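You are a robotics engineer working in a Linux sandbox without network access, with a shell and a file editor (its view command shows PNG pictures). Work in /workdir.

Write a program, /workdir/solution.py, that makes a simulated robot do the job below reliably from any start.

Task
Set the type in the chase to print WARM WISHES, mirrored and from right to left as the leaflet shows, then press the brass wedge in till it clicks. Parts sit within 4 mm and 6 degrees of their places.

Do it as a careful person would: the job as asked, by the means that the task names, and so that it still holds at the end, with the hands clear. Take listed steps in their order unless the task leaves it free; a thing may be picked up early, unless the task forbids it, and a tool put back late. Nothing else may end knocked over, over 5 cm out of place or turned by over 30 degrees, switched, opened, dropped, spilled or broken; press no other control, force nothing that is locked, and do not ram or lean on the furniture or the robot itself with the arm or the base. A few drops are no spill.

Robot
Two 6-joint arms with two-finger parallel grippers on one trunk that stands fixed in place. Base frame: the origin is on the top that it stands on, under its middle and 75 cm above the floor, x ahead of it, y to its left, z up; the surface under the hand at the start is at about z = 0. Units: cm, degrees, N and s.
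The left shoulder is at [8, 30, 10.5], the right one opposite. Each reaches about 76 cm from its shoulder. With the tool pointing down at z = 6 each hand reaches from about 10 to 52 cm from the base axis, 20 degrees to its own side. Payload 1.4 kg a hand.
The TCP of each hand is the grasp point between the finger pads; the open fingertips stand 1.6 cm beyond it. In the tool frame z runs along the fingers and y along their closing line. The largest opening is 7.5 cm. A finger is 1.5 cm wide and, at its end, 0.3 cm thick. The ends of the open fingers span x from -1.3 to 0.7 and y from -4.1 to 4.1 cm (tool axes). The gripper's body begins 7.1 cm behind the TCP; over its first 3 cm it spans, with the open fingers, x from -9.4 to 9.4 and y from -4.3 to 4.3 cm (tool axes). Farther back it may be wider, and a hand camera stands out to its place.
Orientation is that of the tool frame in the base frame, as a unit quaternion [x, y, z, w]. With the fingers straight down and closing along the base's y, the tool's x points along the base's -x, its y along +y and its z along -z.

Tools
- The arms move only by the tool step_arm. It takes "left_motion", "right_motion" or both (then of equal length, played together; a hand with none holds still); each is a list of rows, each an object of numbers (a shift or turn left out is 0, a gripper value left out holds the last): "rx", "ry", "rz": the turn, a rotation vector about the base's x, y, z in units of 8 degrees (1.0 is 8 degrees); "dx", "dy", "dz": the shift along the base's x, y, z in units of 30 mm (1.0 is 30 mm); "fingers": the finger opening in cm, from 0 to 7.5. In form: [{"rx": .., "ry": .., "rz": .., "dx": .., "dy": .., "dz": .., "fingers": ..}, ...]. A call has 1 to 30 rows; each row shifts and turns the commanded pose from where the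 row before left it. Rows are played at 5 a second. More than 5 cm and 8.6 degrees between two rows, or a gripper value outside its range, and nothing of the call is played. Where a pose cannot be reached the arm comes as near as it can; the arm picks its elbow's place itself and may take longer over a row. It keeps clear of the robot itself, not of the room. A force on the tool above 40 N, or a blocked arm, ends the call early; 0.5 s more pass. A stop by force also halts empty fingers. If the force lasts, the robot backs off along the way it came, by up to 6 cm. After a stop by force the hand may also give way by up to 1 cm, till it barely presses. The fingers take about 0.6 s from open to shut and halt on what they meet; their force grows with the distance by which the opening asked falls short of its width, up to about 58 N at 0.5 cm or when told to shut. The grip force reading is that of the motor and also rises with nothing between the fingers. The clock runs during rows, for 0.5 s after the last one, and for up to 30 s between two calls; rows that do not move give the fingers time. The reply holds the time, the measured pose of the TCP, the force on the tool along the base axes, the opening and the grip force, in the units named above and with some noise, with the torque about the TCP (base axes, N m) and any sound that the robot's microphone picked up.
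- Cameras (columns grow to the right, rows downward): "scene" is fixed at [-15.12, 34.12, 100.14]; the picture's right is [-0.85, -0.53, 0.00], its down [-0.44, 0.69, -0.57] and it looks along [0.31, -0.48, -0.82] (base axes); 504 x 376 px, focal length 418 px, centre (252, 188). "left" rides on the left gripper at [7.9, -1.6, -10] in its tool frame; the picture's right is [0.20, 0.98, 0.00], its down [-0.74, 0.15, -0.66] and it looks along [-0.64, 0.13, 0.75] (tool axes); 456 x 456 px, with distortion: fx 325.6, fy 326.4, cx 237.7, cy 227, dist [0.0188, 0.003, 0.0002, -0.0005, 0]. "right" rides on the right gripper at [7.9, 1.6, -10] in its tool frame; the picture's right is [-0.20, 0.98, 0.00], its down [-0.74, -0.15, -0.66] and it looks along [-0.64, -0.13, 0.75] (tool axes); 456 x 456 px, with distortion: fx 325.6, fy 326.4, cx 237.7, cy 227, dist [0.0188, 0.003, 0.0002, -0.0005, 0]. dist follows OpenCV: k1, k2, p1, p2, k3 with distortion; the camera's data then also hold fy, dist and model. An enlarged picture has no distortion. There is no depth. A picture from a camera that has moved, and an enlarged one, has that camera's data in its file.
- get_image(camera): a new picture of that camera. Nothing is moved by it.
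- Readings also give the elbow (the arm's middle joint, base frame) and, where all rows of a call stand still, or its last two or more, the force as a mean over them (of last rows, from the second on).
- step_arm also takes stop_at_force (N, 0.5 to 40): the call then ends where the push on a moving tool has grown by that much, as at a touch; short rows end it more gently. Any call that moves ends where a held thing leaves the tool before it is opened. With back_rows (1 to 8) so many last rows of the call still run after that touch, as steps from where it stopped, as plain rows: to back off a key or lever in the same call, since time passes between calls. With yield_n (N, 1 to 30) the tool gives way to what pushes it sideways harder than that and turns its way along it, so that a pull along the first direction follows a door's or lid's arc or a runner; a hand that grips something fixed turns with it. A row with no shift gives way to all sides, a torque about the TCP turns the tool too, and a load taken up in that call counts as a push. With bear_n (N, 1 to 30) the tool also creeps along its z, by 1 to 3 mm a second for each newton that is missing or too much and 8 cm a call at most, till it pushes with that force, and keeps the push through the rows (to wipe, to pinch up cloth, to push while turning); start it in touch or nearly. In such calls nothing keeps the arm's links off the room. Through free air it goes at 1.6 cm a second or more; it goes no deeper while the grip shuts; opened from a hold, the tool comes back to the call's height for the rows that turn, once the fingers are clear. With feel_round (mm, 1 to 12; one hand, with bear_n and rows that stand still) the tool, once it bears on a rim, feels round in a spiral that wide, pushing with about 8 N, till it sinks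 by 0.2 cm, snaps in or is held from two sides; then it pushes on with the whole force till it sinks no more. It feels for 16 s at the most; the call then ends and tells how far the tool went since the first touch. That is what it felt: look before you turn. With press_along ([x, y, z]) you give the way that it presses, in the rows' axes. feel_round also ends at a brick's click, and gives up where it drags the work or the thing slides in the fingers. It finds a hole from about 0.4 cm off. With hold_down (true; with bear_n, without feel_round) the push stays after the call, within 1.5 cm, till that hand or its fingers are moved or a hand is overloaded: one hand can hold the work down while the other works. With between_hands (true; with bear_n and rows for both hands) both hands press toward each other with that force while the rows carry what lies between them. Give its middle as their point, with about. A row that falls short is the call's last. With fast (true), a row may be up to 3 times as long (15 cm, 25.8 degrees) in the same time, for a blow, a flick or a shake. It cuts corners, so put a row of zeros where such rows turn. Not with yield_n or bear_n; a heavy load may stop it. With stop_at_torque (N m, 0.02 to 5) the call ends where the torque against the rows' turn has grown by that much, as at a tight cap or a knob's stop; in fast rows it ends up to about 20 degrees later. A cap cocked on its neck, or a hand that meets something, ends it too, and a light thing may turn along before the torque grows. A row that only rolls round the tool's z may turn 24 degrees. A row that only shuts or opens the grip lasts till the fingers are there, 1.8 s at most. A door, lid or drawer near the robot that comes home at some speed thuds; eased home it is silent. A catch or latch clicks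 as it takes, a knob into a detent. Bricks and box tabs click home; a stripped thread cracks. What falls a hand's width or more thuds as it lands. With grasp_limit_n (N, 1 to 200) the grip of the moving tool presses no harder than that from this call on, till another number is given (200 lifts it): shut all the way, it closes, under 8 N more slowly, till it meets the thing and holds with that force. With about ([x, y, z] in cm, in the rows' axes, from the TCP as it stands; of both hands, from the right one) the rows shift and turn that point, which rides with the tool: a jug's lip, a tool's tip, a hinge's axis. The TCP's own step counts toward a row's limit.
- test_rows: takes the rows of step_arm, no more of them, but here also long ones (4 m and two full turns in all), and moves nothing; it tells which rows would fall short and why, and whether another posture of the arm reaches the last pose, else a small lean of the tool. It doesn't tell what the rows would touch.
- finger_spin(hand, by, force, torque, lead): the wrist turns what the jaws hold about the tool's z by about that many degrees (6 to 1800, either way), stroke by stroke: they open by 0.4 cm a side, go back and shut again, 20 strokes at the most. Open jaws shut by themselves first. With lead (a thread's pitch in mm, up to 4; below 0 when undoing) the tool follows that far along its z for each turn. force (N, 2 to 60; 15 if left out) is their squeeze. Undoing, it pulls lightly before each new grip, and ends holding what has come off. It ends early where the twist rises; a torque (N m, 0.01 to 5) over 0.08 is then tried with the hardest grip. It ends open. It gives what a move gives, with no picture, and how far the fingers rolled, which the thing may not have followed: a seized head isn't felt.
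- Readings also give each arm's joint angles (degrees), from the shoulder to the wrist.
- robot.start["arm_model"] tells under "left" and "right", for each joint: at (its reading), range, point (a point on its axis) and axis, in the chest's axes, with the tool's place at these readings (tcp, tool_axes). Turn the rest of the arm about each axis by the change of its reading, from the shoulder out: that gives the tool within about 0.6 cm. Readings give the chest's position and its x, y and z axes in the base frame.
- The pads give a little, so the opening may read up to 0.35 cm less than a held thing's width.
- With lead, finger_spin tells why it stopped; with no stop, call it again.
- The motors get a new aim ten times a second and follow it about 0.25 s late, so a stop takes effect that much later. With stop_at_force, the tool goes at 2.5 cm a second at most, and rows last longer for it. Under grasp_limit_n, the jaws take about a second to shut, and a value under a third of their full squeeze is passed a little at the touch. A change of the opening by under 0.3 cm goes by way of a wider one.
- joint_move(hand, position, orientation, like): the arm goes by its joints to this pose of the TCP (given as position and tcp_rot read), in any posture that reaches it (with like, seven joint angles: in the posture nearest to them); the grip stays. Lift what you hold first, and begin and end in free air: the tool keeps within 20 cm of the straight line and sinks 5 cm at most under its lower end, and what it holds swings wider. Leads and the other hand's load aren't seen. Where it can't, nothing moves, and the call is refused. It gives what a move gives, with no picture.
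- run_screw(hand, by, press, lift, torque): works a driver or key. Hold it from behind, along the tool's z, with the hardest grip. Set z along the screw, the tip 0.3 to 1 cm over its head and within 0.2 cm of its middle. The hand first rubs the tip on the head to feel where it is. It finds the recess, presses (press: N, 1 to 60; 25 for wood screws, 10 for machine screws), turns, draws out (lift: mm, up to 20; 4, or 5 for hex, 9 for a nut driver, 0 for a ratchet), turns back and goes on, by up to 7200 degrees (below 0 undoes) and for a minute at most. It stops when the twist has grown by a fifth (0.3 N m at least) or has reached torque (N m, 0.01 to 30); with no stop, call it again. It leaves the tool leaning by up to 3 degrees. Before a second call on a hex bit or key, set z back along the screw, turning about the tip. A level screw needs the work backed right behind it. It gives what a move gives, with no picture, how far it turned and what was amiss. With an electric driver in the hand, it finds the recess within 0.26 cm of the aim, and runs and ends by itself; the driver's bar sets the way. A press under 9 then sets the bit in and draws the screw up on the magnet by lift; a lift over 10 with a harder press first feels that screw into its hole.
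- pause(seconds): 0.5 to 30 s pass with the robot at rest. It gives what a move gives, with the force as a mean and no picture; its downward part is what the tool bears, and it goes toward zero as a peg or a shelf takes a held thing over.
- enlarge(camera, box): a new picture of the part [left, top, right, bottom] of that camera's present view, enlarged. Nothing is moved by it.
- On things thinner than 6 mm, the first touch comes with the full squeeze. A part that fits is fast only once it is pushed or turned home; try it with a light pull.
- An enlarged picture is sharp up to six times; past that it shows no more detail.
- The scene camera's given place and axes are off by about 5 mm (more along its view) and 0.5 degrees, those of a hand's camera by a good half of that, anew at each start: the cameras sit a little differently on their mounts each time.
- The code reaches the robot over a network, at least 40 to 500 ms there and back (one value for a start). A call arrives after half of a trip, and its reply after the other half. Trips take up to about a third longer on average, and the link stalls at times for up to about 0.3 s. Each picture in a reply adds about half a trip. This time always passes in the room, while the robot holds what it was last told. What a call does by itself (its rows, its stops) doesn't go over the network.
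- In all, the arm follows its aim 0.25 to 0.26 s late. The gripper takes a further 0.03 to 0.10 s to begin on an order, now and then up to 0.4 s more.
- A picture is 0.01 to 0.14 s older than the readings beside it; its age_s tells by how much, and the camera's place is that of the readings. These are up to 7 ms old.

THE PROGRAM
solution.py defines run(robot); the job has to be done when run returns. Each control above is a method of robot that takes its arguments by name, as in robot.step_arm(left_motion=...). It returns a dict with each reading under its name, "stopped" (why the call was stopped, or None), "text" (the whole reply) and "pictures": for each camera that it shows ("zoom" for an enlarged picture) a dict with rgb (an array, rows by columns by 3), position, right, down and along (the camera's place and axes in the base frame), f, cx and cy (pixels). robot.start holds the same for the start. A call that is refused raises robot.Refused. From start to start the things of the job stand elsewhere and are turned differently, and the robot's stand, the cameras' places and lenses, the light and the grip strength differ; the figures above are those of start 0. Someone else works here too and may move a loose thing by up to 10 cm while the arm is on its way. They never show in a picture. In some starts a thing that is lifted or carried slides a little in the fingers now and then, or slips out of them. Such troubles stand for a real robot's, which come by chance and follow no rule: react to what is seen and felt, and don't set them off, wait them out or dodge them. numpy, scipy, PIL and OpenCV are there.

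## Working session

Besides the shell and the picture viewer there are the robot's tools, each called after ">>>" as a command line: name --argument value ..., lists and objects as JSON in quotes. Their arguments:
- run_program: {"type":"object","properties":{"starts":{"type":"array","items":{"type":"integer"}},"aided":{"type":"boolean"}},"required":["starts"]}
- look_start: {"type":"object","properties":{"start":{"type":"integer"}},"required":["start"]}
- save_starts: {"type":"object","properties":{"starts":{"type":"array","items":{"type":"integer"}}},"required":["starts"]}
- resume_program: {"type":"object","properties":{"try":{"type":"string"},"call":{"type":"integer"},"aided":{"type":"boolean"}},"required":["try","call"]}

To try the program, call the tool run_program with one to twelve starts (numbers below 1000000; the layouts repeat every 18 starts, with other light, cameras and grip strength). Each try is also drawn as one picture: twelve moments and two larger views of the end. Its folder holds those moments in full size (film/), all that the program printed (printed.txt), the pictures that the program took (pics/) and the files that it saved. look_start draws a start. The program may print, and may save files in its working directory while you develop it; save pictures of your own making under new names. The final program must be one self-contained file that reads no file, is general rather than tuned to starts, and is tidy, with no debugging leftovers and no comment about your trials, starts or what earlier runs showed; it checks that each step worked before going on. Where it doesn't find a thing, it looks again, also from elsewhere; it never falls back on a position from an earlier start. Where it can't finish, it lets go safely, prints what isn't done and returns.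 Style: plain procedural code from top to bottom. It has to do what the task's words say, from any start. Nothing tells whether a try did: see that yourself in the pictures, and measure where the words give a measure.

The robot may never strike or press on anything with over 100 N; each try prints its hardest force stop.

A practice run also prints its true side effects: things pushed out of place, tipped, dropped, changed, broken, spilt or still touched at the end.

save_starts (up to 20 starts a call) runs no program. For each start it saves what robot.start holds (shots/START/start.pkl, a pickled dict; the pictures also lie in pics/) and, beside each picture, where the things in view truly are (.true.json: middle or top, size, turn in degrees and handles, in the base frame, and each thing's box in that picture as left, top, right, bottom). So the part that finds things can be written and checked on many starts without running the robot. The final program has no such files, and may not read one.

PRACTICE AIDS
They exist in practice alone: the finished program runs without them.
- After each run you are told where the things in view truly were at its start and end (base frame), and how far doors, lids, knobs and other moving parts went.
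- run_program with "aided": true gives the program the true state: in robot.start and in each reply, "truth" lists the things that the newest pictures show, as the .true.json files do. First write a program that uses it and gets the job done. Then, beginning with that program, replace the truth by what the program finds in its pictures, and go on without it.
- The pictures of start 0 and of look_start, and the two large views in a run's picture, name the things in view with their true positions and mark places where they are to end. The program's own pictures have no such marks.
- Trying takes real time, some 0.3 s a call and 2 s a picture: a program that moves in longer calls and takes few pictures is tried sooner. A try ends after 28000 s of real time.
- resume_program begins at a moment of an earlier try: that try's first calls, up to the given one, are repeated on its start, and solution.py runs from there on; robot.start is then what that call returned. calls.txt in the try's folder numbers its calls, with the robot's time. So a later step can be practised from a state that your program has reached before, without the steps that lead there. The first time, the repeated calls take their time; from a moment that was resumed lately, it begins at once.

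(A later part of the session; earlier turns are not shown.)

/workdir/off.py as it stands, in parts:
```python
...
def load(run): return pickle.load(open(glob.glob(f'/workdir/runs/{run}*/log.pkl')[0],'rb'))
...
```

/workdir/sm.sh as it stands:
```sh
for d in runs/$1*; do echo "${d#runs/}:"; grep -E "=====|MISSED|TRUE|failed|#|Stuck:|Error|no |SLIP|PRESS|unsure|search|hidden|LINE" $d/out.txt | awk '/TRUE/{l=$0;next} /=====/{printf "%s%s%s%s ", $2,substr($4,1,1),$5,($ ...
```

>>> run_program --starts '[1,2,3,4,5,6,8,10,12,13,14,16]' --aided true

```text
start 1: the program ran to its end; ended at 928 s after 606 calls; force stops 0; side effects: none; picture: runs/020_start1/film.png
truly, at the start (base frame, cm): type chase middle [26.5, -13.5, 0.9], turned -90.0 degrees; letter w block middle [9.1, -10.5, 1.2], turned 61.0 degrees; letter a block middle [14.7, -16.5, 1.2], turned -130.0 degrees; letter r block middle [31.0, 5.8, 1.6], turned 34.0 degrees; letter m block middle [14.9, -36.9, 1.2], turned 106.0 degrees; snowflake block middle [44.6, 19.3, 1.2], turned 4.0 degrees; letter w block middle [40.9, -52.9, 1.2], turned 31.0 degrees; letter i block middle [9.7, 8.9, 1.2], turned -98.0 degrees; letter s block middle [38.0, -32.1, 1.6], turned 5.0 degrees; letter h block middle [37.8, -22.4, 1.4], turned -149.0 degrees; letter e block middle [35.1, -8.2, 1.2], turned 84.0 degrees; letter s block middle [16.4, -22.0, 1.2], turned -8.0 degrees; brass wedge middle [40.6, -5.9, 1.6], turned 109.0 degrees; round album tag middle [44.5, 34.0, 1.8], turned -86.0 degrees; paper leaf spray middle [31.0, 32.5, 1.1], turned -90.0 degrees; leaf rest middle [31.0, 32.5, 0.4], turned -90.0 degrees
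truly, at the end (base frame, cm): type chase middle [26.5, -13.5, 0.9], turned -90.0 degrees; letter w block middle [26.5, -23.3, 2.0], turned -90.0 degrees; letter a block middle [26.5, -21.1, 2.0], turned -90.0 degrees; letter r block middle [26.5, -19.2, 2.0], turned -90.0 degrees; letter m block middle [26.5, -17.2, 2.0], turned -90.0 degrees; snowflake block middle [26.5, -15.0, 2.0], turned -90.0 degrees; letter w block middle [26.5, -12.6, 2.0], turned -90.0 degrees; letter i block middle [26.5, -10.9, 2.0], turned -90.0 degrees; letter s block middle [26.5, -4.9, 2.0], turned -90.0 degrees; letter h block middle [26.5, -8.0, 2.0], turned -90.0 degrees; letter e block middle [26.5, -6.4, 2.0], turned -90.0 degrees; letter s block middle [26.5, -9.6, 2.0], turned -90.0 degrees; brass wedge middle [26.5, -3.2, 2.4], turned 90.0 degrees; printed proof card middle [40.8, -19.7, 0.1], turned -99.0 degrees; paper leaf spray middle [31.0, 32.5, 1.1], turned -90.0 degrees; letter t block middle [30.4, -38.8, 1.6], turned -90.0 degrees
The line is set and the wedge has clicked home.
1184

start 2: the program ran to its end; ended at 1113 s after 799 calls; force stops 0; side effects: none; picture: runs/020_start2/film.png
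truly, at the start (base frame, cm): type chase middle [30.4, -25.9, 1.0], turned -2.0 degrees; letter w block middle [51.6, 1.1, 1.2], turned 108.0 degrees; letter a block middle [23.4, -44.5, 1.6], turned -35.0 degrees; letter r block middle [34.0, 8.4, 1.2], turned -112.0 degrees; letter m block middle [35.4, -53.0, 1.6], turned -81.0 degrees; snowflake block middle [26.3, -10.0, 1.2], turned -46.0 degrees; letter w block middle [27.4, -34.6, 1.2], turned -89.0 degrees; letter i block middle [44.3, -16.9, 1.2], turned 12.0 degrees; letter s block middle [32.5, -36.5, 1.2], turned 158.0 degrees; letter h block middle [46.6, -52.3, 1.2], turned 52.0 degrees; letter e block middle [24.5, 15.7, 0.7], turned 76.0 degrees; letter s block middle [10.8, -49.1, 1.2], turned 152.0 degrees; brass wedge middle [34.4, -15.1, 1.6], turned -136.0 degrees; round album tag middle [44.5, 24.0, 1.8], turned -86.0 degrees; printed proof card middle [40.7, -27.4, 0.1], turned -91.0 degrees; snowflake stud middle [32.8, 29.5, 0.4], turned -90.0 degrees
truly, at the end (base frame, cm): type chase middle [30.5, -26.0, 1.0], turned -2.0 degrees; letter w block middle [40.3, -26.3, 2.1], turned -2.0 degrees; letter a block middle [38.0, -26.2, 2.1], turned -2.0 degrees; letter r block middle [36.2, -26.2, 2.1], turned -2.0 degrees; letter m block middle [34.2, -26.1, 2.1], turned -2.0 degrees; snowflake block middle [31.9, -26.0, 2.1], turned 178.0 degrees; letter w block middle [29.6, -25.9, 2.1], turned -2.0 degrees; letter i block middle [27.8, -25.9, 2.0], turned -2.0 degrees; printed proof card middle [40.7, -27.5, 0.1], turned -91.0 degrees; paper leaf spray middle [31.0, 22.5, 1.1], turned -90.0 degrees; leaf rest middle [31.0, 22.5, 0.4], turned -90.0 degrees; snowflake stud middle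 [32.8, 29.5, 0.4], turned -90.0 degrees; snowflake stud middle [27.5, 29.5, 0.4], turned -90.0 degrees; paper rose middle [21.5, 23.0, 0.8], turned -90.0 degrees; lace bow middle [21.0, 29.5, 0.5], turned -10.0 degrees; yellow word plate middle [31.0, 36.0, 0.4], turned -88.0 degrees
The line is set and the wedge has clicked home.
1403

start 3: the program ran to its end; ended at 1777 s after 920 calls; force stops 0; side effects: none; picture: runs/020_start3/film.png
truly, at the start (base frame, cm): type chase middle [28.9, -13.4, 0.9], turned -95.0 degrees; letter w block middle [26.6, 7.5, 1.6], turned -96.0 degrees; letter a block middle [39.5, -8.3, 1.2], turned -13.0 degrees; letter r block middle [45.7, 19.5, 1.2], turned 89.0 degrees; letter m block middle [16.6, -33.7, 1.2], turned -96.0 degrees; snowflake block middle [44.6, -2.7, 1.2], turned -64.0 degrees; letter w block middle [17.4, -4.5, 1.2], turned -123.0 degrees; letter i block middle [9.0, 7.0, 1.2], turned 88.0 degrees; letter s block middle [38.6, -36.7, 1.6], turned -102.0 degrees; letter h block middle [37.9, -44.6, 1.6], turned 57.0 degrees; letter e block middle [35.0, 6.3, 1.6], turned 30.0 degrees; brass wedge middle [40.0, -1.5, 1.6], turned -80.0 degrees; round album tag middle [44.5, 34.0, 1.8], turned -86.0 degrees; paper leaf spray middle [31.0, 32.5, 1.1], turned -90.0 degrees; leaf rest middle [31.0, 32.5, 0.4], turned -90.0 degrees; snowflake stud middle [32.8, 39.5, 0.4], turned -90.0 degrees
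truly, at the end (base frame, cm): type chase middle [28.9, -13.4, 0.9], turned -95.0 degrees; letter w block middle [28.1, -23.2, 2.0], turned -95.0 degrees; letter a block middle [28.3, -20.9, 2.0], turned -95.0 degrees; letter r block middle [28.4, -19.1, 2.0], turned -95.0 degrees; letter m block middle [28.6, -17.1, 2.0], turned -95.0 degrees; snowflake block middle [28.7, -14.8, 2.0], turned -95.0 degrees; letter w block middle [28.9, -12.5, 2.0], turned -95.0 degrees; letter i block middle [29.0, -10.7, 2.0], turned 85.0 degrees; letter h block middle [29.3, -7.9, 2.0], turned -95.0 degrees; letter e block middle [29.4, -6.2, 2.0], turned -95.0 degrees; letter s block middle [29.2, -9.5, 2.0], turned -95.0 degrees; printed proof card middle [40.5, -18.0, 0.1], turned -93.0 degrees; letter t block middle [31.5, -40.7, 1.6], turned -88.0 degrees; letter n block middle [23.5, 11.5, 1.6], turned -94.0 degrees; red type tray middle [31.5, -40.7, 0.4], turned -90.0 degrees; green type tray middle [29.5, 11.5, 0.4], turned -90.0 degrees
The line is set and the wedge has clicked home.
1923

start 4: the program ran to its end; ended at 184 s after 125 calls; force stops 0; side effects: none; picture: runs/020_start4/film.png
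truly, at the start (base frame, cm): type chase middle [23.0, -3.0, 0.9], turned -85.0 degrees; letter w block middle [43.5, -4.4, 1.4], turned 64.0 degrees; letter a block middle [43.2, -32.9, 1.2], turned -175.0 degrees; letter r block middle [47.2, 23.8, 1.2], turned 73.0 degrees; letter m block middle [16.4, -36.4, 1.2], turned -144.0 degrees; snowflake block middle [35.6, 36.9, 1.2], turned 167.0 degrees; letter w block middle [35.5, -32.6, 1.6], turned -111.0 degrees; letter i block middle [15.7, 15.6, 1.2], turned 66.0 degrees; letter s block middle [35.8, -9.9, 1.2], turned 122.0 degrees; letter h block middle [36.1, 2.2, 1.2], turned -92.0 degrees; letter e block middle [44.0, 31.7, 1.2], turned 111.0 degrees; letter s block middle [13.1, -29.5, 1.2], turned 16.0 degrees; letter o block middle [35.5, 21.5, 1.6], turned -96.0 degrees; letter t block middle [28.5, -28.2, 1.6], turned -95.0 degrees; red type tray middle [28.5, -28.2, 0.4], turned -97.0 degrees; green type tray middle [29.5, 21.5, 0.4], turned -90.0 degrees
truly, at the end (base frame, cm): type chase middle [23.0, -3.0, 0.9], turned -85.0 degrees; letter w block middle [43.5, -4.4, 1.4], turned 64.0 degrees; letter a block middle [23.6, -10.4, 2.0], turned -85.0 degrees; letter r block middle [31.6, -17.4, 0.9], turned 36.0 degrees; letter m block middle [16.4, -36.4, 1.2], turned -144.0 degrees; snowflake block middle [35.6, 36.9, 1.2], turned 167.0 degrees; letter w block middle [23.9, -12.7, 2.0], turned -85.0 degrees; letter s block middle [35.8, -9.9, 1.2], turned 122.0 degrees; letter h block middle [36.1, 2.2, 1.2], turned -92.0 degrees; letter e block middle [44.0, 31.7, 1.2], turned 111.0 degrees; letter s block middle [13.1, -29.5, 1.2], turned 16.0 degrees; brass wedge middle [40.3, 8.5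, 1.6], turned -76.0 degrees; letter t block middle [28.5, -28.2, 1.6], turned -95.0 degrees; red type tray middle [28.5, -28.2, 0.4], turned -97.0 degrees; printed proof card middle [42.3, -8.4, 0.1], turned -89.0 degrees; type leaflet middle [57.9, -2.2, 13.3], turned -92.0 degrees
Stopped: there is no room to put a part down. Not done: R M * W I S H E S wedge
305

start 5: the program ran to its end; ended at 1117 s after 879 calls; force stops 0; side effects: none; picture: runs/020_start5/film.png
truly, at the start (base frame, cm): type chase middle [17.5, -18.7, 0.9], turned 89.0 degrees; letter w block middle [22.7, 20.3, 1.2], turned -65.0 degrees; letter a block middle [39.0, -34.8, 1.2], turned 10.0 degrees; letter r block middle [32.8, -1.8, 1.6], turned -53.0 degrees; letter m block middle [29.1, -24.7, 1.2], turned -79.0 degrees; snowflake block middle [31.7, -10.3, 1.2], turned -28.0 degrees; letter i block middle [26.2, -18.0, 1.2], turned 49.0 degrees; letter s block middle [30.7, -18.0, 1.2], turned 124.0 degrees; letter h block middle [3.5, -48.2, 1.2], turned 67.0 degrees; letter e block middle [10.7, -2.8, 1.2], turned -159.0 degrees; letter s block middle [28.5, -30.1, 1.2], turned -155.0 degrees; brass wedge middle [25.4, -8.9, 1.6], turned -77.0 degrees; round album tag middle [39.5, 29.0, 1.8], turned -86.0 degrees; type leaflet middle [52.8, -23.7, 13.3], turned -88.0 degrees; printed proof card middle [35.5, -23.0, 0.1], turned -93.0 degrees; snowflake stud middle [27.8, 34.5, 0.4], turned -90.0 degrees
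truly, at the end (base frame, cm): type chase middle [17.5, -18.6, 0.9], turned 89.0 degrees; letter w block middle [17.8, -8.7, 2.0], turned 89.0 degrees; letter a block middle [17.7, -11.0, 2.0], turned 89.0 degrees; letter r block middle [17.7, -12.8, 2.0], turned 89.0 degrees; letter m block middle [17.6, -14.8, 2.0], turned 89.0 degrees; snowflake block middle [17.6, -17.1, 2.0], turned -91.0 degrees; letter w block middle [17.5, -19.4, 2.0], turned 89.0 degrees; letter i block middle [17.5, -21.2, 2.0], turned 89.0 degrees; letter s block middle [17.3, -27.1, 2.0], turned 89.0 degrees; letter h block middle [17.4, -24.0, 2.0], turned 89.0 degrees; letter e block middle [17.3, -25.6, 2.0], turned 89.0 degrees; letter s block middle [17.4, -22.4, 2.0], turned 89.0 degrees; brass wedge middle [17.4, -28.6, 3.1], turned -91.0 degrees; letter t block middle [24.5, -43.5, 1.6], turned -88.0 degrees; red type tray middle [24.5, -43.5, 0.4], turned -90.0 degrees; printed proof card middle [35.5, -23.0, 0.1], turned -93.0 degrees
Stopped: the wedge has not clicked. Not done: wedge
1386

start 6: the program ran to its end; ended at 1027 s after 767 calls; force stops 0; side effects: none; picture: runs/020_start6/film.png
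truly, at the start (base frame, cm): type chase middle [26.5, -3.5, 0.9], turned -90.0 degrees; letter w block middle [40.2, 35.2, 1.2], turned -167.0 degrees; letter a block middle [14.2, -29.0, 1.2], turned 129.0 degrees; letter r block middle [36.2, 1.0, 1.2], turned 0.0 degrees; letter m block middle [30.5, -41.9, 1.2], turned 28.0 degrees; snowflake block middle [30.7, 33.3, 1.2], turned 25.0 degrees; letter w block middle [41.3, 3.7, 1.2], turned -123.0 degrees; letter s block middle [11.2, -13.1, 1.2], turned 56.0 degrees; letter h block middle [16.1, -4.0, 1.2], turned -41.0 degrees; letter e block middle [36.5, -8.5, 1.3], turned 80.0 degrees; letter s block middle [16.1, -19.3, 1.2], turned -98.0 degrees; brass wedge middle [41.8, -3.4, 1.8], turned -21.0 degrees; letter o block middle [35.5, 21.5, 1.6], turned -96.0 degrees; letter t block middle [29.5, -28.5, 1.6], turned -88.0 degrees; red type tray middle [29.5, -28.5, 0.4], turned -90.0 degrees; green type tray middle [29.5, 21.5, 0.4], turned -90.0 degrees
truly, at the end (base frame, cm): type chase middle [26.5, -3.5, 0.9], turned -90.0 degrees; letter w block middle [26.5, -2.6, 2.0], turned -90.0 degrees; letter a block middle [26.5, -11.1, 2.0], turned -90.0 degrees; letter r block middle [26.5, -9.2, 2.0], turned -90.0 degrees; letter m block middle [26.5, -7.2, 2.0], turned -90.0 degrees; snowflake block middle [26.5, -5.0, 2.0], turned -90.0 degrees; letter w block middle [26.5, -13.3, 2.0], turned -90.0 degrees; letter i block middle [26.5, -0.9, 2.0], turned -90.0 degrees; letter s block middle [26.5, 5.1, 2.0], turned -90.0 degrees; letter h block middle [26.5, 2.0, 2.0], turned -90.0 degrees; letter e block middle [26.5, 3.6, 2.0], turned -90.0 degrees; letter s block middle [26.5, 0.4, 2.0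], turned -90.0 degrees; brass wedge middle [26.5, 6.8, 2.4], turned 90.0 degrees; printed proof card middle [40.3, -10.3, 0.1], turned -88.0 degrees; letter t block middle [29.5, -28.5, 1.6], turned -88.0 degrees; red type tray middle [29.5, -28.5, 0.4], turned -90.0 degrees
The line is set and the wedge has clicked home.
1286

start 8: the program ran to its end; ended at 940 s after 595 calls; force stops 0; side effects: none; picture: runs/020_start8/film.png
truly, at the start (base frame, cm): type chase middle [22.9, -19.2, 0.9], turned -91.0 degrees; letter w block middle [39.6, 7.9, 1.2], turned 1.0 degrees; letter a block middle [37.8, -38.0, 1.2], turned 108.0 degrees; letter r block middle [22.0, 1.4, 1.6], turned -23.0 degrees; letter m block middle [1.2, -46.8, 1.2], turned -180.0 degrees; snowflake block middle [17.0, 22.0, 1.2], turned 36.0 degrees; letter w block middle [31.2, -29.1, 1.2], turned 79.0 degrees; letter i block middle [9.0, 9.1, 1.2], turned -180.0 degrees; letter s block middle [39.4, -17.5, 1.2], turned 6.0 degrees; letter h block middle [23.6, -38.2, 1.6], turned 16.0 degrees; letter e block middle [15.1, -23.6, 1.2], turned -57.0 degrees; letter s block middle [36.0, -25.6, 1.4], turned 174.0 degrees; brass wedge middle [32.9, -11.0, 1.6], turned 152.0 degrees; round album tag middle [39.5, 29.0, 1.8], turned -86.0 degrees; type leaflet middle [53.2, -27.1, 13.3], turned -94.0 degrees; printed proof card middle [35.4, -22.2, 0.1], turned -68.0 degrees
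truly, at the end (base frame, cm): type chase middle [22.9, -19.2, 0.9], turned -91.0 degrees; letter w block middle [22.7, -29.0, 2.0], turned -91.0 degrees; letter a block middle [22.7, -26.8, 2.0], turned -91.0 degrees; letter r block middle [22.8, -24.9, 2.0], turned -91.0 degrees; letter m block middle [22.8, -22.9, 2.0], turned -91.0 degrees; snowflake block middle [22.8, -20.7, 2.0], turned 89.0 degrees; letter w block middle [22.8, -18.3, 2.0], turned -91.0 degrees; letter i block middle [22.9, -16.6, 2.0], turned -91.0 degrees; letter s block middle [23.0, -15.3, 2.0], turned -91.0 degrees; letter h block middle [22.9, -13.7, 2.0], turned -91.0 degrees; letter e block middle [23.0, -12.1, 2.0], turned -91.0 degrees; letter s block middle [23.0, -10.6, 2.0], turned -90.0 degrees; brass wedge middle [23.0, -8.9, 2.4], turned -91.0 degrees; printed proof card middle [35.4, -22.2, 0.1], turned -68.0 degrees; letter t block middle [24.2, -43.3, 1.6], turned -84.0 degrees; red type tray middle [24.2, -43.3, 0.4], turned -86.0 degrees
The line is set and the wedge has clicked home.
1160

start 10: the program ran to its end; ended at 602 s after 417 calls; force stops 1, the hardest at 40 N; side effects: none; picture: runs/020_start10/film.png
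truly, at the start (base frame, cm): type chase middle [26.5, -3.8, 0.9], turned -87.0 degrees; letter w block middle [48.1, 30.1, 1.2], turned 146.0 degrees; letter a block middle [37.7, -14.8, 1.3], turned 33.0 degrees; letter r block middle [14.2, 3.7, 1.2], turned 130.0 degrees; letter m block middle [13.0, -2.3, 1.2], turned -121.0 degrees; snowflake block middle [10.1, 12.8, 1.2], turned 45.0 degrees; letter w block middle [31.4, -39.4, 1.2], turned -125.0 degrees; letter i block middle [14.3, -17.7, 1.2], turned -33.0 degrees; letter s block middle [45.2, -29.7, 1.2], turned -177.0 degrees; letter h block middle [43.4, -23.7, 1.2], turned 115.0 degrees; letter e block middle [34.4, 5.0, 1.2], turned 135.0 degrees; letter s block middle [34.3, -1.8, 1.2], turned 178.0 degrees; brass wedge middle [41.0, 2.4, 1.6], turned 139.0 degrees; letter o block middle [35.5, 21.5, 1.6], turned -96.0 degrees; letter t block middle [29.5, -28.5, 1.6], turned -88.0 degrees; red type tray middle [29.5, -28.5, 0.4], turned -90.0 degrees
truly, at the end (base frame, cm): type chase middle [26.5, -3.8, 0.9], turned -87.0 degrees; letter w block middle [26.5, -2.9, 2.0], turned -87.0 degrees; letter a block middle [26.9, -11.4, 2.0], turned -87.0 degrees; letter r block middle [26.8, -9.6, 2.0], turned -87.0 degrees; letter m block middle [26.6, -7.6, 2.0], turned -88.0 degrees; snowflake block middle [26.5, -5.3, 2.0], turned 92.0 degrees; letter w block middle [26.9, -13.7, 2.0], turned -87.0 degrees; letter i block middle [26.3, -1.2, 2.0], turned -87.0 degrees; letter s block middle [26.3, 0.2, 2.0], turned -87.0 degrees; letter h block middle [26.2, 10.8, 0.9], turned 15.0 degrees; letter e block middle [34.4, 5.0, 1.2], turned 135.0 degrees; letter n block middle [23.5, 21.5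, 1.6], turned -94.0 degrees; green type tray middle [29.5, 21.5, 0.4], turned -90.0 degrees; letter o block middle [35.5, 21.5, 1.6], turned -96.0 degrees; printed proof card middle [40.5, -8.0, 0.1], turned -93.0 degrees; type leaflet middle [56.3, -3.8, 13.3], turned -90.0 degrees
Stopped: there is no room to put a part down. Not done: H E S wedge
863

start 12: the program ran to its end; ended at 336 s after 205 calls; force stops 0; side effects: none; picture: runs/020_start12/film.png
truly, at the start (base frame, cm): type chase middle [29.6, -2.9, 0.9], turned -86.0 degrees; letter w block middle [3.9, 8.7, 1.2], turned 117.0 degrees; letter a block middle [11.9, -10.2, 1.2], turned -140.0 degrees; letter r block middle [18.4, -3.7, 1.2], turned 98.0 degrees; letter m block middle [40.9, -8.5, 1.4], turned 21.0 degrees; snowflake block middle [20.3, 6.6, 1.2], turned 55.0 degrees; letter w block middle [18.0, -9.4, 1.2], turned -76.0 degrees; letter i block middle [43.5, 24.4, 1.2], turned 91.0 degrees; letter s block middle [13.6, -16.2, 1.2], turned -4.0 degrees; letter h block middle [13.8, 5.8, 1.2], turned -21.0 degrees; letter e block middle [42.1, 35.0, 1.2], turned 33.0 degrees; letter s block middle [43.7, -24.7, 1.2], turned -1.0 degrees; brass wedge middle [37.6, 3.2, 1.6], turned -91.0 degrees; letter o block middle [35.5, 21.5, 1.6], turned -96.0 degrees; letter t block middle [29.5, -28.5, 1.6], turned -88.0 degrees; red type tray middle [29.5, -28.5, 0.4], turned -90.0 degrees
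truly, at the end (base frame, cm): type chase middle [29.6, -2.9, 0.9], turned -86.0 degrees; letter w block middle [30.2, -12.7, 2.0], turned -86.0 degrees; letter a block middle [30.0, -10.4, 2.0], turned -86.0 degrees; letter r block middle [29.9, -8.5, 2.0], turned -86.0 degrees; letter m block middle [30.4, -12.3, 4.3], turned -89.0 degrees; letter w block middle [18.0, -9.4, 1.2], turned -76.0 degrees; letter i block middle [43.5, 24.4, 1.2], turned 91.0 degrees; letter s block middle [13.6, -16.2, 1.2], turned -4.0 degrees; letter h block middle [13.8, 5.8, 1.2], turned -21.0 degrees; letter e block middle [42.1, 35.0, 1.2], turned 33.0 degrees; letter s block middle [43.7, -24.7, 1.2], turned -1.0 degrees; brass wedge middle [37.6, 3.2, 1.6], turned -91.0 degrees; printed proof card middle [40.6, -10.5, 0.1], turned -82.0 degrees; letter t block middle [29.5, -28.5, 1.6], turned -88.0 degrees; red type tray middle [29.5, -28.5, 0.4], turned -90.0 degrees; type leaflet middle [56.1, -1.7, 13.3], turned -89.0 degrees
Stopped: there is no room to put a part down. Not done: M * W I S H E S wedge
480

start 13: the program ran to its end; ended at 930 s after 649 calls; force stops 0; side effects: none; picture: runs/020_start13/film.png
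truly, at the start (base frame, cm): type chase middle [18.8, -47.8, 0.9], turned 173.0 degrees; letter w block middle [15.1, -30.3, 1.2], turned -77.0 degrees; letter a block middle [15.6, -57.8, 1.2], turned -86.0 degrees; letter r block middle [13.1, -16.0, 1.2], turned -97.0 degrees; letter m block middle [43.4, -61.0, 1.2], turned 129.0 degrees; snowflake block middle [43.6, -37.5, 1.2], turned 116.0 degrees; letter w block middle [37.6, -57.1, 1.2], turned -5.0 degrees; letter i block middle [31.9, -6.5, 1.2], turned 92.0 degrees; letter s block middle [31.0, -37.0, 1.2], turned 177.0 degrees; letter h block middle [28.0, -56.6, 1.2], turned 45.0 degrees; letter e block middle [38.0, -33.3, 1.2], turned -146.0 degrees; letter s block middle [42.3, -68.8, 1.2], turned -8.0 degrees; brass wedge middle [42.7, -30.7, 1.6], turned -10.0 degrees; blue album page middle [44.5, 35.0, 2.0], turned -89.0 degrees; page rest middle [44.5, 35.0, 0.7], turned -90.0 degrees; teal album cover middle [44.5, 19.5, 2.3], turned -91.0 degrees
truly, at the end (base frame, cm): type chase middle [18.8, -47.8, 0.9], turned 173.0 degrees; letter w block middle [19.7, -48.0, 2.0], turned 173.0 degrees; letter a block middle [11.3, -47.0, 2.0], turned 173.0 degrees; letter r block middle [13.1, -47.2, 2.0], turned 173.0 degrees; letter m block middle [15.1, -47.4, 2.0], turned 173.0 degrees; snowflake block middle [17.3, -47.7, 2.0], turned 173.0 degrees; letter w block middle [9.0, -46.7, 2.0], turned 173.0 degrees; letter i block middle [21.4, -48.2, 2.0], turned -7.0 degrees; letter s block middle [22.7, -48.3, 2.0], turned 173.0 degrees; letter h block middle [24.3, -48.5, 2.0], turned 173.0 degrees; letter e block middle [25.9, -48.6, 2.0], turned 173.0 degrees; letter s block middle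 [27.4, -48.8, 2.0], turned -7.0 degrees; brass wedge middle [29.1, -49.0, 2.4], turned -6.0 degrees; blue album page middle [44.5, 35.0, 2.0], turned -89.0 degrees; page rest middle [44.5, 35.0, 0.7], turned -90.0 degrees; teal album cover middle [44.5, 19.5, 2.3], turned -91.0 degrees
The line is set and the wedge has clicked home.
1231

start 14: the program ran to its end; ended at 978 s after 716 calls; force stops 2, the hardest at 51 N; side effects: none; picture: runs/020_start14/film.png
truly, at the start (base frame, cm): type chase middle [21.5, 2.3, 0.9], turned 168.0 degrees; letter w block middle [19.3, 25.0, 1.2], turned -131.0 degrees; letter a block middle [27.2, -43.7, 1.2], turned 129.0 degrees; letter r block middle [39.8, 34.0, 1.2], turned 140.0 degrees; letter w block middle [42.8, 4.0, 1.2], turned 79.0 degrees; letter i block middle [14.3, 16.9, 1.2], turned -9.0 degrees; letter s block middle [14.2, -19.6, 1.2], turned -18.0 degrees; letter h block middle [11.2, -14.1, 1.2], turned 172.0 degrees; letter e block middle [42.9, -4.2, 1.4], turned 58.0 degrees; letter s block middle [44.8, -30.1, 1.2], turned -42.0 degrees; brass wedge middle [42.3, 8.9, 1.6], turned 82.0 degrees; letter o block middle [37.2, 20.5, 1.6], turned -96.0 degrees; letter t block middle [29.5, -28.5, 1.6], turned -88.0 degrees; red type tray middle [29.5, -28.5, 0.4], turned -90.0 degrees; green type tray middle [31.2, 20.5, 0.4], turned -90.0 degrees; round album tag middle [44.5, 44.0, 1.8], turned -86.0 degrees
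truly, at the end (base frame, cm): type chase middle [21.5, 2.3, 0.9], turned 168.0 degrees; letter w block middle [22.4, 2.0, 2.0], turned 168.0 degrees; letter a block middle [14.1, 3.8, 2.0], turned 168.0 degrees; letter r block middle [15.9, 3.5, 2.0], turned 168.0 degrees; letter m block middle [17.9, 3.1, 2.0], turned 168.0 degrees; snowflake block middle [20.1, 2.5, 2.0], turned 168.0 degrees; letter w block middle [11.9, 4.3, 2.0], turned 168.0 degrees; letter i block middle [24.1, 1.7, 2.0], turned -12.0 degrees; letter s block middle [25.3, 1.4, 2.0], turned 168.0 degrees; letter h block middle [26.9, 1.1, 2.0], turned 168.0 degrees; letter e block middle [28.6, 0.8, 2.0], turned 168.0 degrees; letter s block middle [30.8, 0.2, 1.6], turned -45.0 degrees; brass wedge middle [33.1, -0.3, 2.7], turned 168.0 degrees; printed proof card middle [40.5, -8.0, 0.1], turned -93.0 degrees; letter t block middle [29.5, -28.5, 1.6], turned -88.0 degrees; green type tray middle [31.2, 20.5, 0.4], turned -90.0 degrees
Stopped: the wedge has not clicked. Not done: wedge
1259

start 16: the program ran to its end; ended at 745 s after 589 calls; force stops 0; side effects: none; picture: runs/020_start16/film.png
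truly, at the start (base frame, cm): type chase middle [27.7, -12.6, 0.9], turned -87.0 degrees; letter w block middle [18.3, -7.0, 1.2], turned 142.0 degrees; letter a block middle [36.8, -16.8, 1.4], turned 95.0 degrees; letter r block middle [42.7, 11.6, 1.2], turned 27.0 degrees; snowflake block middle [29.2, 25.2, 1.2], turned -61.0 degrees; letter w block middle [23.9, -33.1, 1.6], turned -96.0 degrees; letter i block middle [41.3, -5.1, 1.2], turned -43.0 degrees; letter s block middle [25.7, -38.2, 1.6], turned 93.0 degrees; letter h block middle [13.9, -19.8, 1.2], turned -171.0 degrees; letter e block middle [11.5, 15.1, 1.2], turned -116.0 degrees; letter s block middle [15.0, -36.8, 1.2], turned 174.0 degrees; brass wedge middle [36.0, -1.4, 1.6], turned 69.0 degrees; round album tag middle [44.5, 34.0, 1.8], turned -86.0 degrees; paper leaf spray middle [31.0, 32.5, 1.1], turned -90.0 degrees; leaf rest middle [31.0, 32.5, 0.4], turned -90.0 degrees; letter t block middle [30.9, -37.4, 1.6], turned -93.0 degrees
truly, at the end (base frame, cm): type chase middle [27.7, -12.6, 0.9], turned -87.0 degrees; letter w block middle [27.7, -11.7, 2.0], turned -87.0 degrees; letter a block middle [28.2, -20.2, 2.0], turned -87.0 degrees; letter r block middle [28.1, -18.3, 2.0], turned -87.0 degrees; letter m block middle [28.0, -16.3, 2.0], turned -87.0 degrees; snowflake block middle [27.8, -14.1, 2.0], turned -87.0 degrees; letter w block middle [28.3, -22.4, 2.0], turned -87.0 degrees; letter i block middle [27.6, -10.0, 2.0], turned -87.0 degrees; letter s block middle [27.5, -8.7, 2.0], turned -87.0 degrees; letter h block middle [27.4, -7.1, 2.0], turned -87.0 degrees; letter e block middle [27.3, -5.4, 2.0], turned -87.0 degrees; letter s block middle [27.2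, -3.9, 2.0], turned -87.0 degrees; brass wedge middle [27.2, -2.3, 2.4], turned 93.0 degrees; paper leaf spray middle [31.0, 32.5, 1.1], turned -90.0 degrees; leaf rest middle [31.0, 32.5, 0.4], turned -90.0 degrees; printed proof card middle [39.7, -15.4, 0.1], turned -96.0 degrees
The line is set and the wedge has clicked home.
1081
```

```bash
cd /workdir; sh sm.sh 020 | grep -v "^TRUE" | cut -c1-520; cat runs/020*/out.txt | grep -c MISSED;  cat runs/020*/out.txt | grep -c "rolls"
```

```text
020_start1:
Wr0 Ar0 Rl26 Mr14 s*l26 ssWr36>put Wr14 Ir14 Sr0>put Sr0 Hr14 Er0>put Er0 Sr0>put Sr0 wedgel26 { PRESS 10 [ 0.13 -0.87 -1.62 -2.72 -0.47 0.39] []} SNAP { PRESS 14 [ 0.01 0.01 -0.7 -1. -0.77 0.34] ['heard: snap']} 
020_start10:
Wr-24 Ar0>put Ar0 Rr-12 Mr0 *r14 Wl14>put Wr0 Il26 { # 350 step_arm stopped in row 1 (left hand): the force on the tool passed its limit at 40 N (the readings are} Sr36 Hr36 { no room to set it} SET { # 414 step_arm stopped in row 14 (right hand): the force on the tool changed by as much as was asked; the com} 
020_start12:
Wr0>put Wr0 Ar0 Rr0>put Rr0 Ml43 { no room to set it} SET { # 203 step_arm stopped in row 13 (left hand): the force on the tool changed by as much as was asked; the comm} 
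020_start13:
Wr0>put Wr-31 MISS Ar-12>put Ar-24 Rr-12 Mr14 *r14 uWr-24>put bHOVER PICK bWr-12>put bHOVER PICK bWr-31>put HOVER PICK bWr-12>put bHOVER PICK bWr-24>put bWr0 Ir0 Sr0 Hr0 Er0 Sr26>put Sr0 wedger26 { PRESS 10 [ 1.91 -1.19 -2.3 -3.19 -5.22 0.46] []} { PRESS 14 [ 2.7 -1.45 -3.19 -3.24 -6.97 1.16] []} SNAP { PRESS 20 [-0.03 -0.06 -0.58 -0.99 -1.18 -0.17] ['heard: snap']} 
020_start14:
Wr26 Ar43>put HOVER PICK Ar-24>put { # 81 step_arm stopped in row 2 (right hand): the force on the tool passed its limit at 51 N (the readings are} HOVER PICK Ar-24>put Ar0 Rl0 uuuususussMr43>put Ml0 *l0 Wl0 Il-12>put Il0 Sr-12 Hl14 Er-12>put El14 Sr0>put Sr14 wedgel14 MISS MISS { # 678 step_arm stopped in row 1 (left hand): the force on the tool passed its limit at 40 N (the readings are} { PRESS 10 [-0.18 -0.18 -1.99 -0.71 -0.21 -0.07] []} { PRESS 14 [-0.1 -0.03 -2.34 -1. -0.57 -0.79] []} { PRESS 20 [-0.05 -0.09 
020_start16:
Wr-24 Ar0 uRl36 usssMr26>put HOVER PICK bMr-12>put Mr0 *l14 Wr0 PICK uusWr0 Ir0 Sr-12 HOVER PICK Sr0 Hr-12 Er14 Sr0>put Sr0 wedger14 SNAP { PRESS 10 [-0.05 0.09 -0.66 0.55 -0.23 -0.62] ['heard: snap']} 
020_start2:
sWr26>put Wr14 Ar0 Rl0>put Rr0 Mr14 *r0 PICK *r0 Wr0 Ir26 bbbbbMISS bbbbbbbMISS bbbbbbbMISS bbbbbbbMISS SET uuIr0 Sr-12 Hr14 uuuEl-31>put uEr0 bMISS bbMISS Sr0>put Sr0 bbbbbMISS bbbbbMISS wedger0 bbMISS bbMISS MISS SNAP { PRESS 10 [-0. 0.03 -0.57 0.23 -0.12 0.23] ['heard: snap']} 
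020_start3:
Wr14 Al36 PICK Ar14 { no room to set it} SET Ar0 uuuuRl26>put uuusuuussususussssssuuussssussssssssuuuussssssusuuuuuussssuuusssRr0 PICK ssRr14 PICK Rl26 PICK sssRr26 PICK ssRr43 PICK Rl43 PICK Rr0 Mr0 bHOVER PICK bMr-24 bbHOVER PICK bbMr-12 bHOVER PICK Mr14 bHOVER PICK bMr-12 bHOVER PICK Mr0>put bHOVER PICK sssssMr-31>put bHOVER PICK bMr14>put bHOVER PICK Mr-31>put Mr0 *l26 Wr0 Ir0 Sr-31>put Sr0 Hr14 El14 Sr0 wedgel14 SNAP { PRESS 10 [-0.04 -0.11 -0.53 -0.75 -0.6 0.02] ['heard: snap']} 
020_start4:
Wr0 Ar14 sRl43 { no room to set it} SET { # 123 step_arm stopped in row 15 (left hand): the force on the tool changed by as much as was asked; the comm} 
020_start5:
Wl0>put Wr0 SET Wr0 SET Wr0 MISS SET Wr0>put Wr0 Ar26>put Ar0 Rr0 Mr0 *r-12 bbMISS MISS uuuusssssbbsWr43>put Wr0 bbMISS Ir0 Sr0 Hr0>put Hr0 Er0 Sr0 MISS wedger0 { PRESS 10 [ 0.07 0.17 0.06 0.2 -0.31 0.16] []} { PRESS 14 [ 0.09 0.19 -0.1 0.71 -0.26 -0.41] []} { PRESS 20 [-0.17 -1.06 -1.88 -3.57 0.06 -0.13] []} { PRESS 25 [-0.02 0.23 -0.48 0.91 -0.34 -0.67] []} 
020_start6:
Wr14 Ar-24>put bbbHOVER PICK Ar-12 bbbHOVER PICK bbuusbbbAr0>put HOVER PICK bbbAr-12>put bbbHOVER PICK Ar0 bHOVER PICK bbsbbAr-24>put bbbbHOVER PICK Ar0>put bHOVER PICK bbsbbAr-12>put HOVER PICK Ar0>put bHOVER PICK bbsbbAr-12>put bHOVER PICK bAr0>put bbbHOVER PICK bbAr0>put Ar0 Rl14 Mr43>put Mr0 *l14 Wl0>put Wr0 Il26 Sl26 Hl0 Er0>put El0 Sr0>put Sl0 wedger26 { PRESS 10 [ 0.82 2.19 -2.24 5.56 -2.2 0.71] []} SNAP { PRESS 14 [ 0. 0.11 -0.56 1.68 -0.97 -0.21] ['heard: snap']} 
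020_start8:
Wl0>put Wr0 Ar26 Rr0 Mr-24 *r26 HOVER PICK *r43 HOVER PICK *l0>put u*r0 Wr0 Ir0 Sr0>put Sr0 Hr0>put Hr0 Er-12 bHOVER PICK El26 { # 474 step_arm None ["left hand out of reach, approached as far as the arm can: row 7 (row 7: the arm can't t} Sr14 wedger0 SNAP { PRESS 10 [ 0.07 0.05 -0.58 0.16 -0.16 -0.1 ] ['heard: snap']} 
19
125
```

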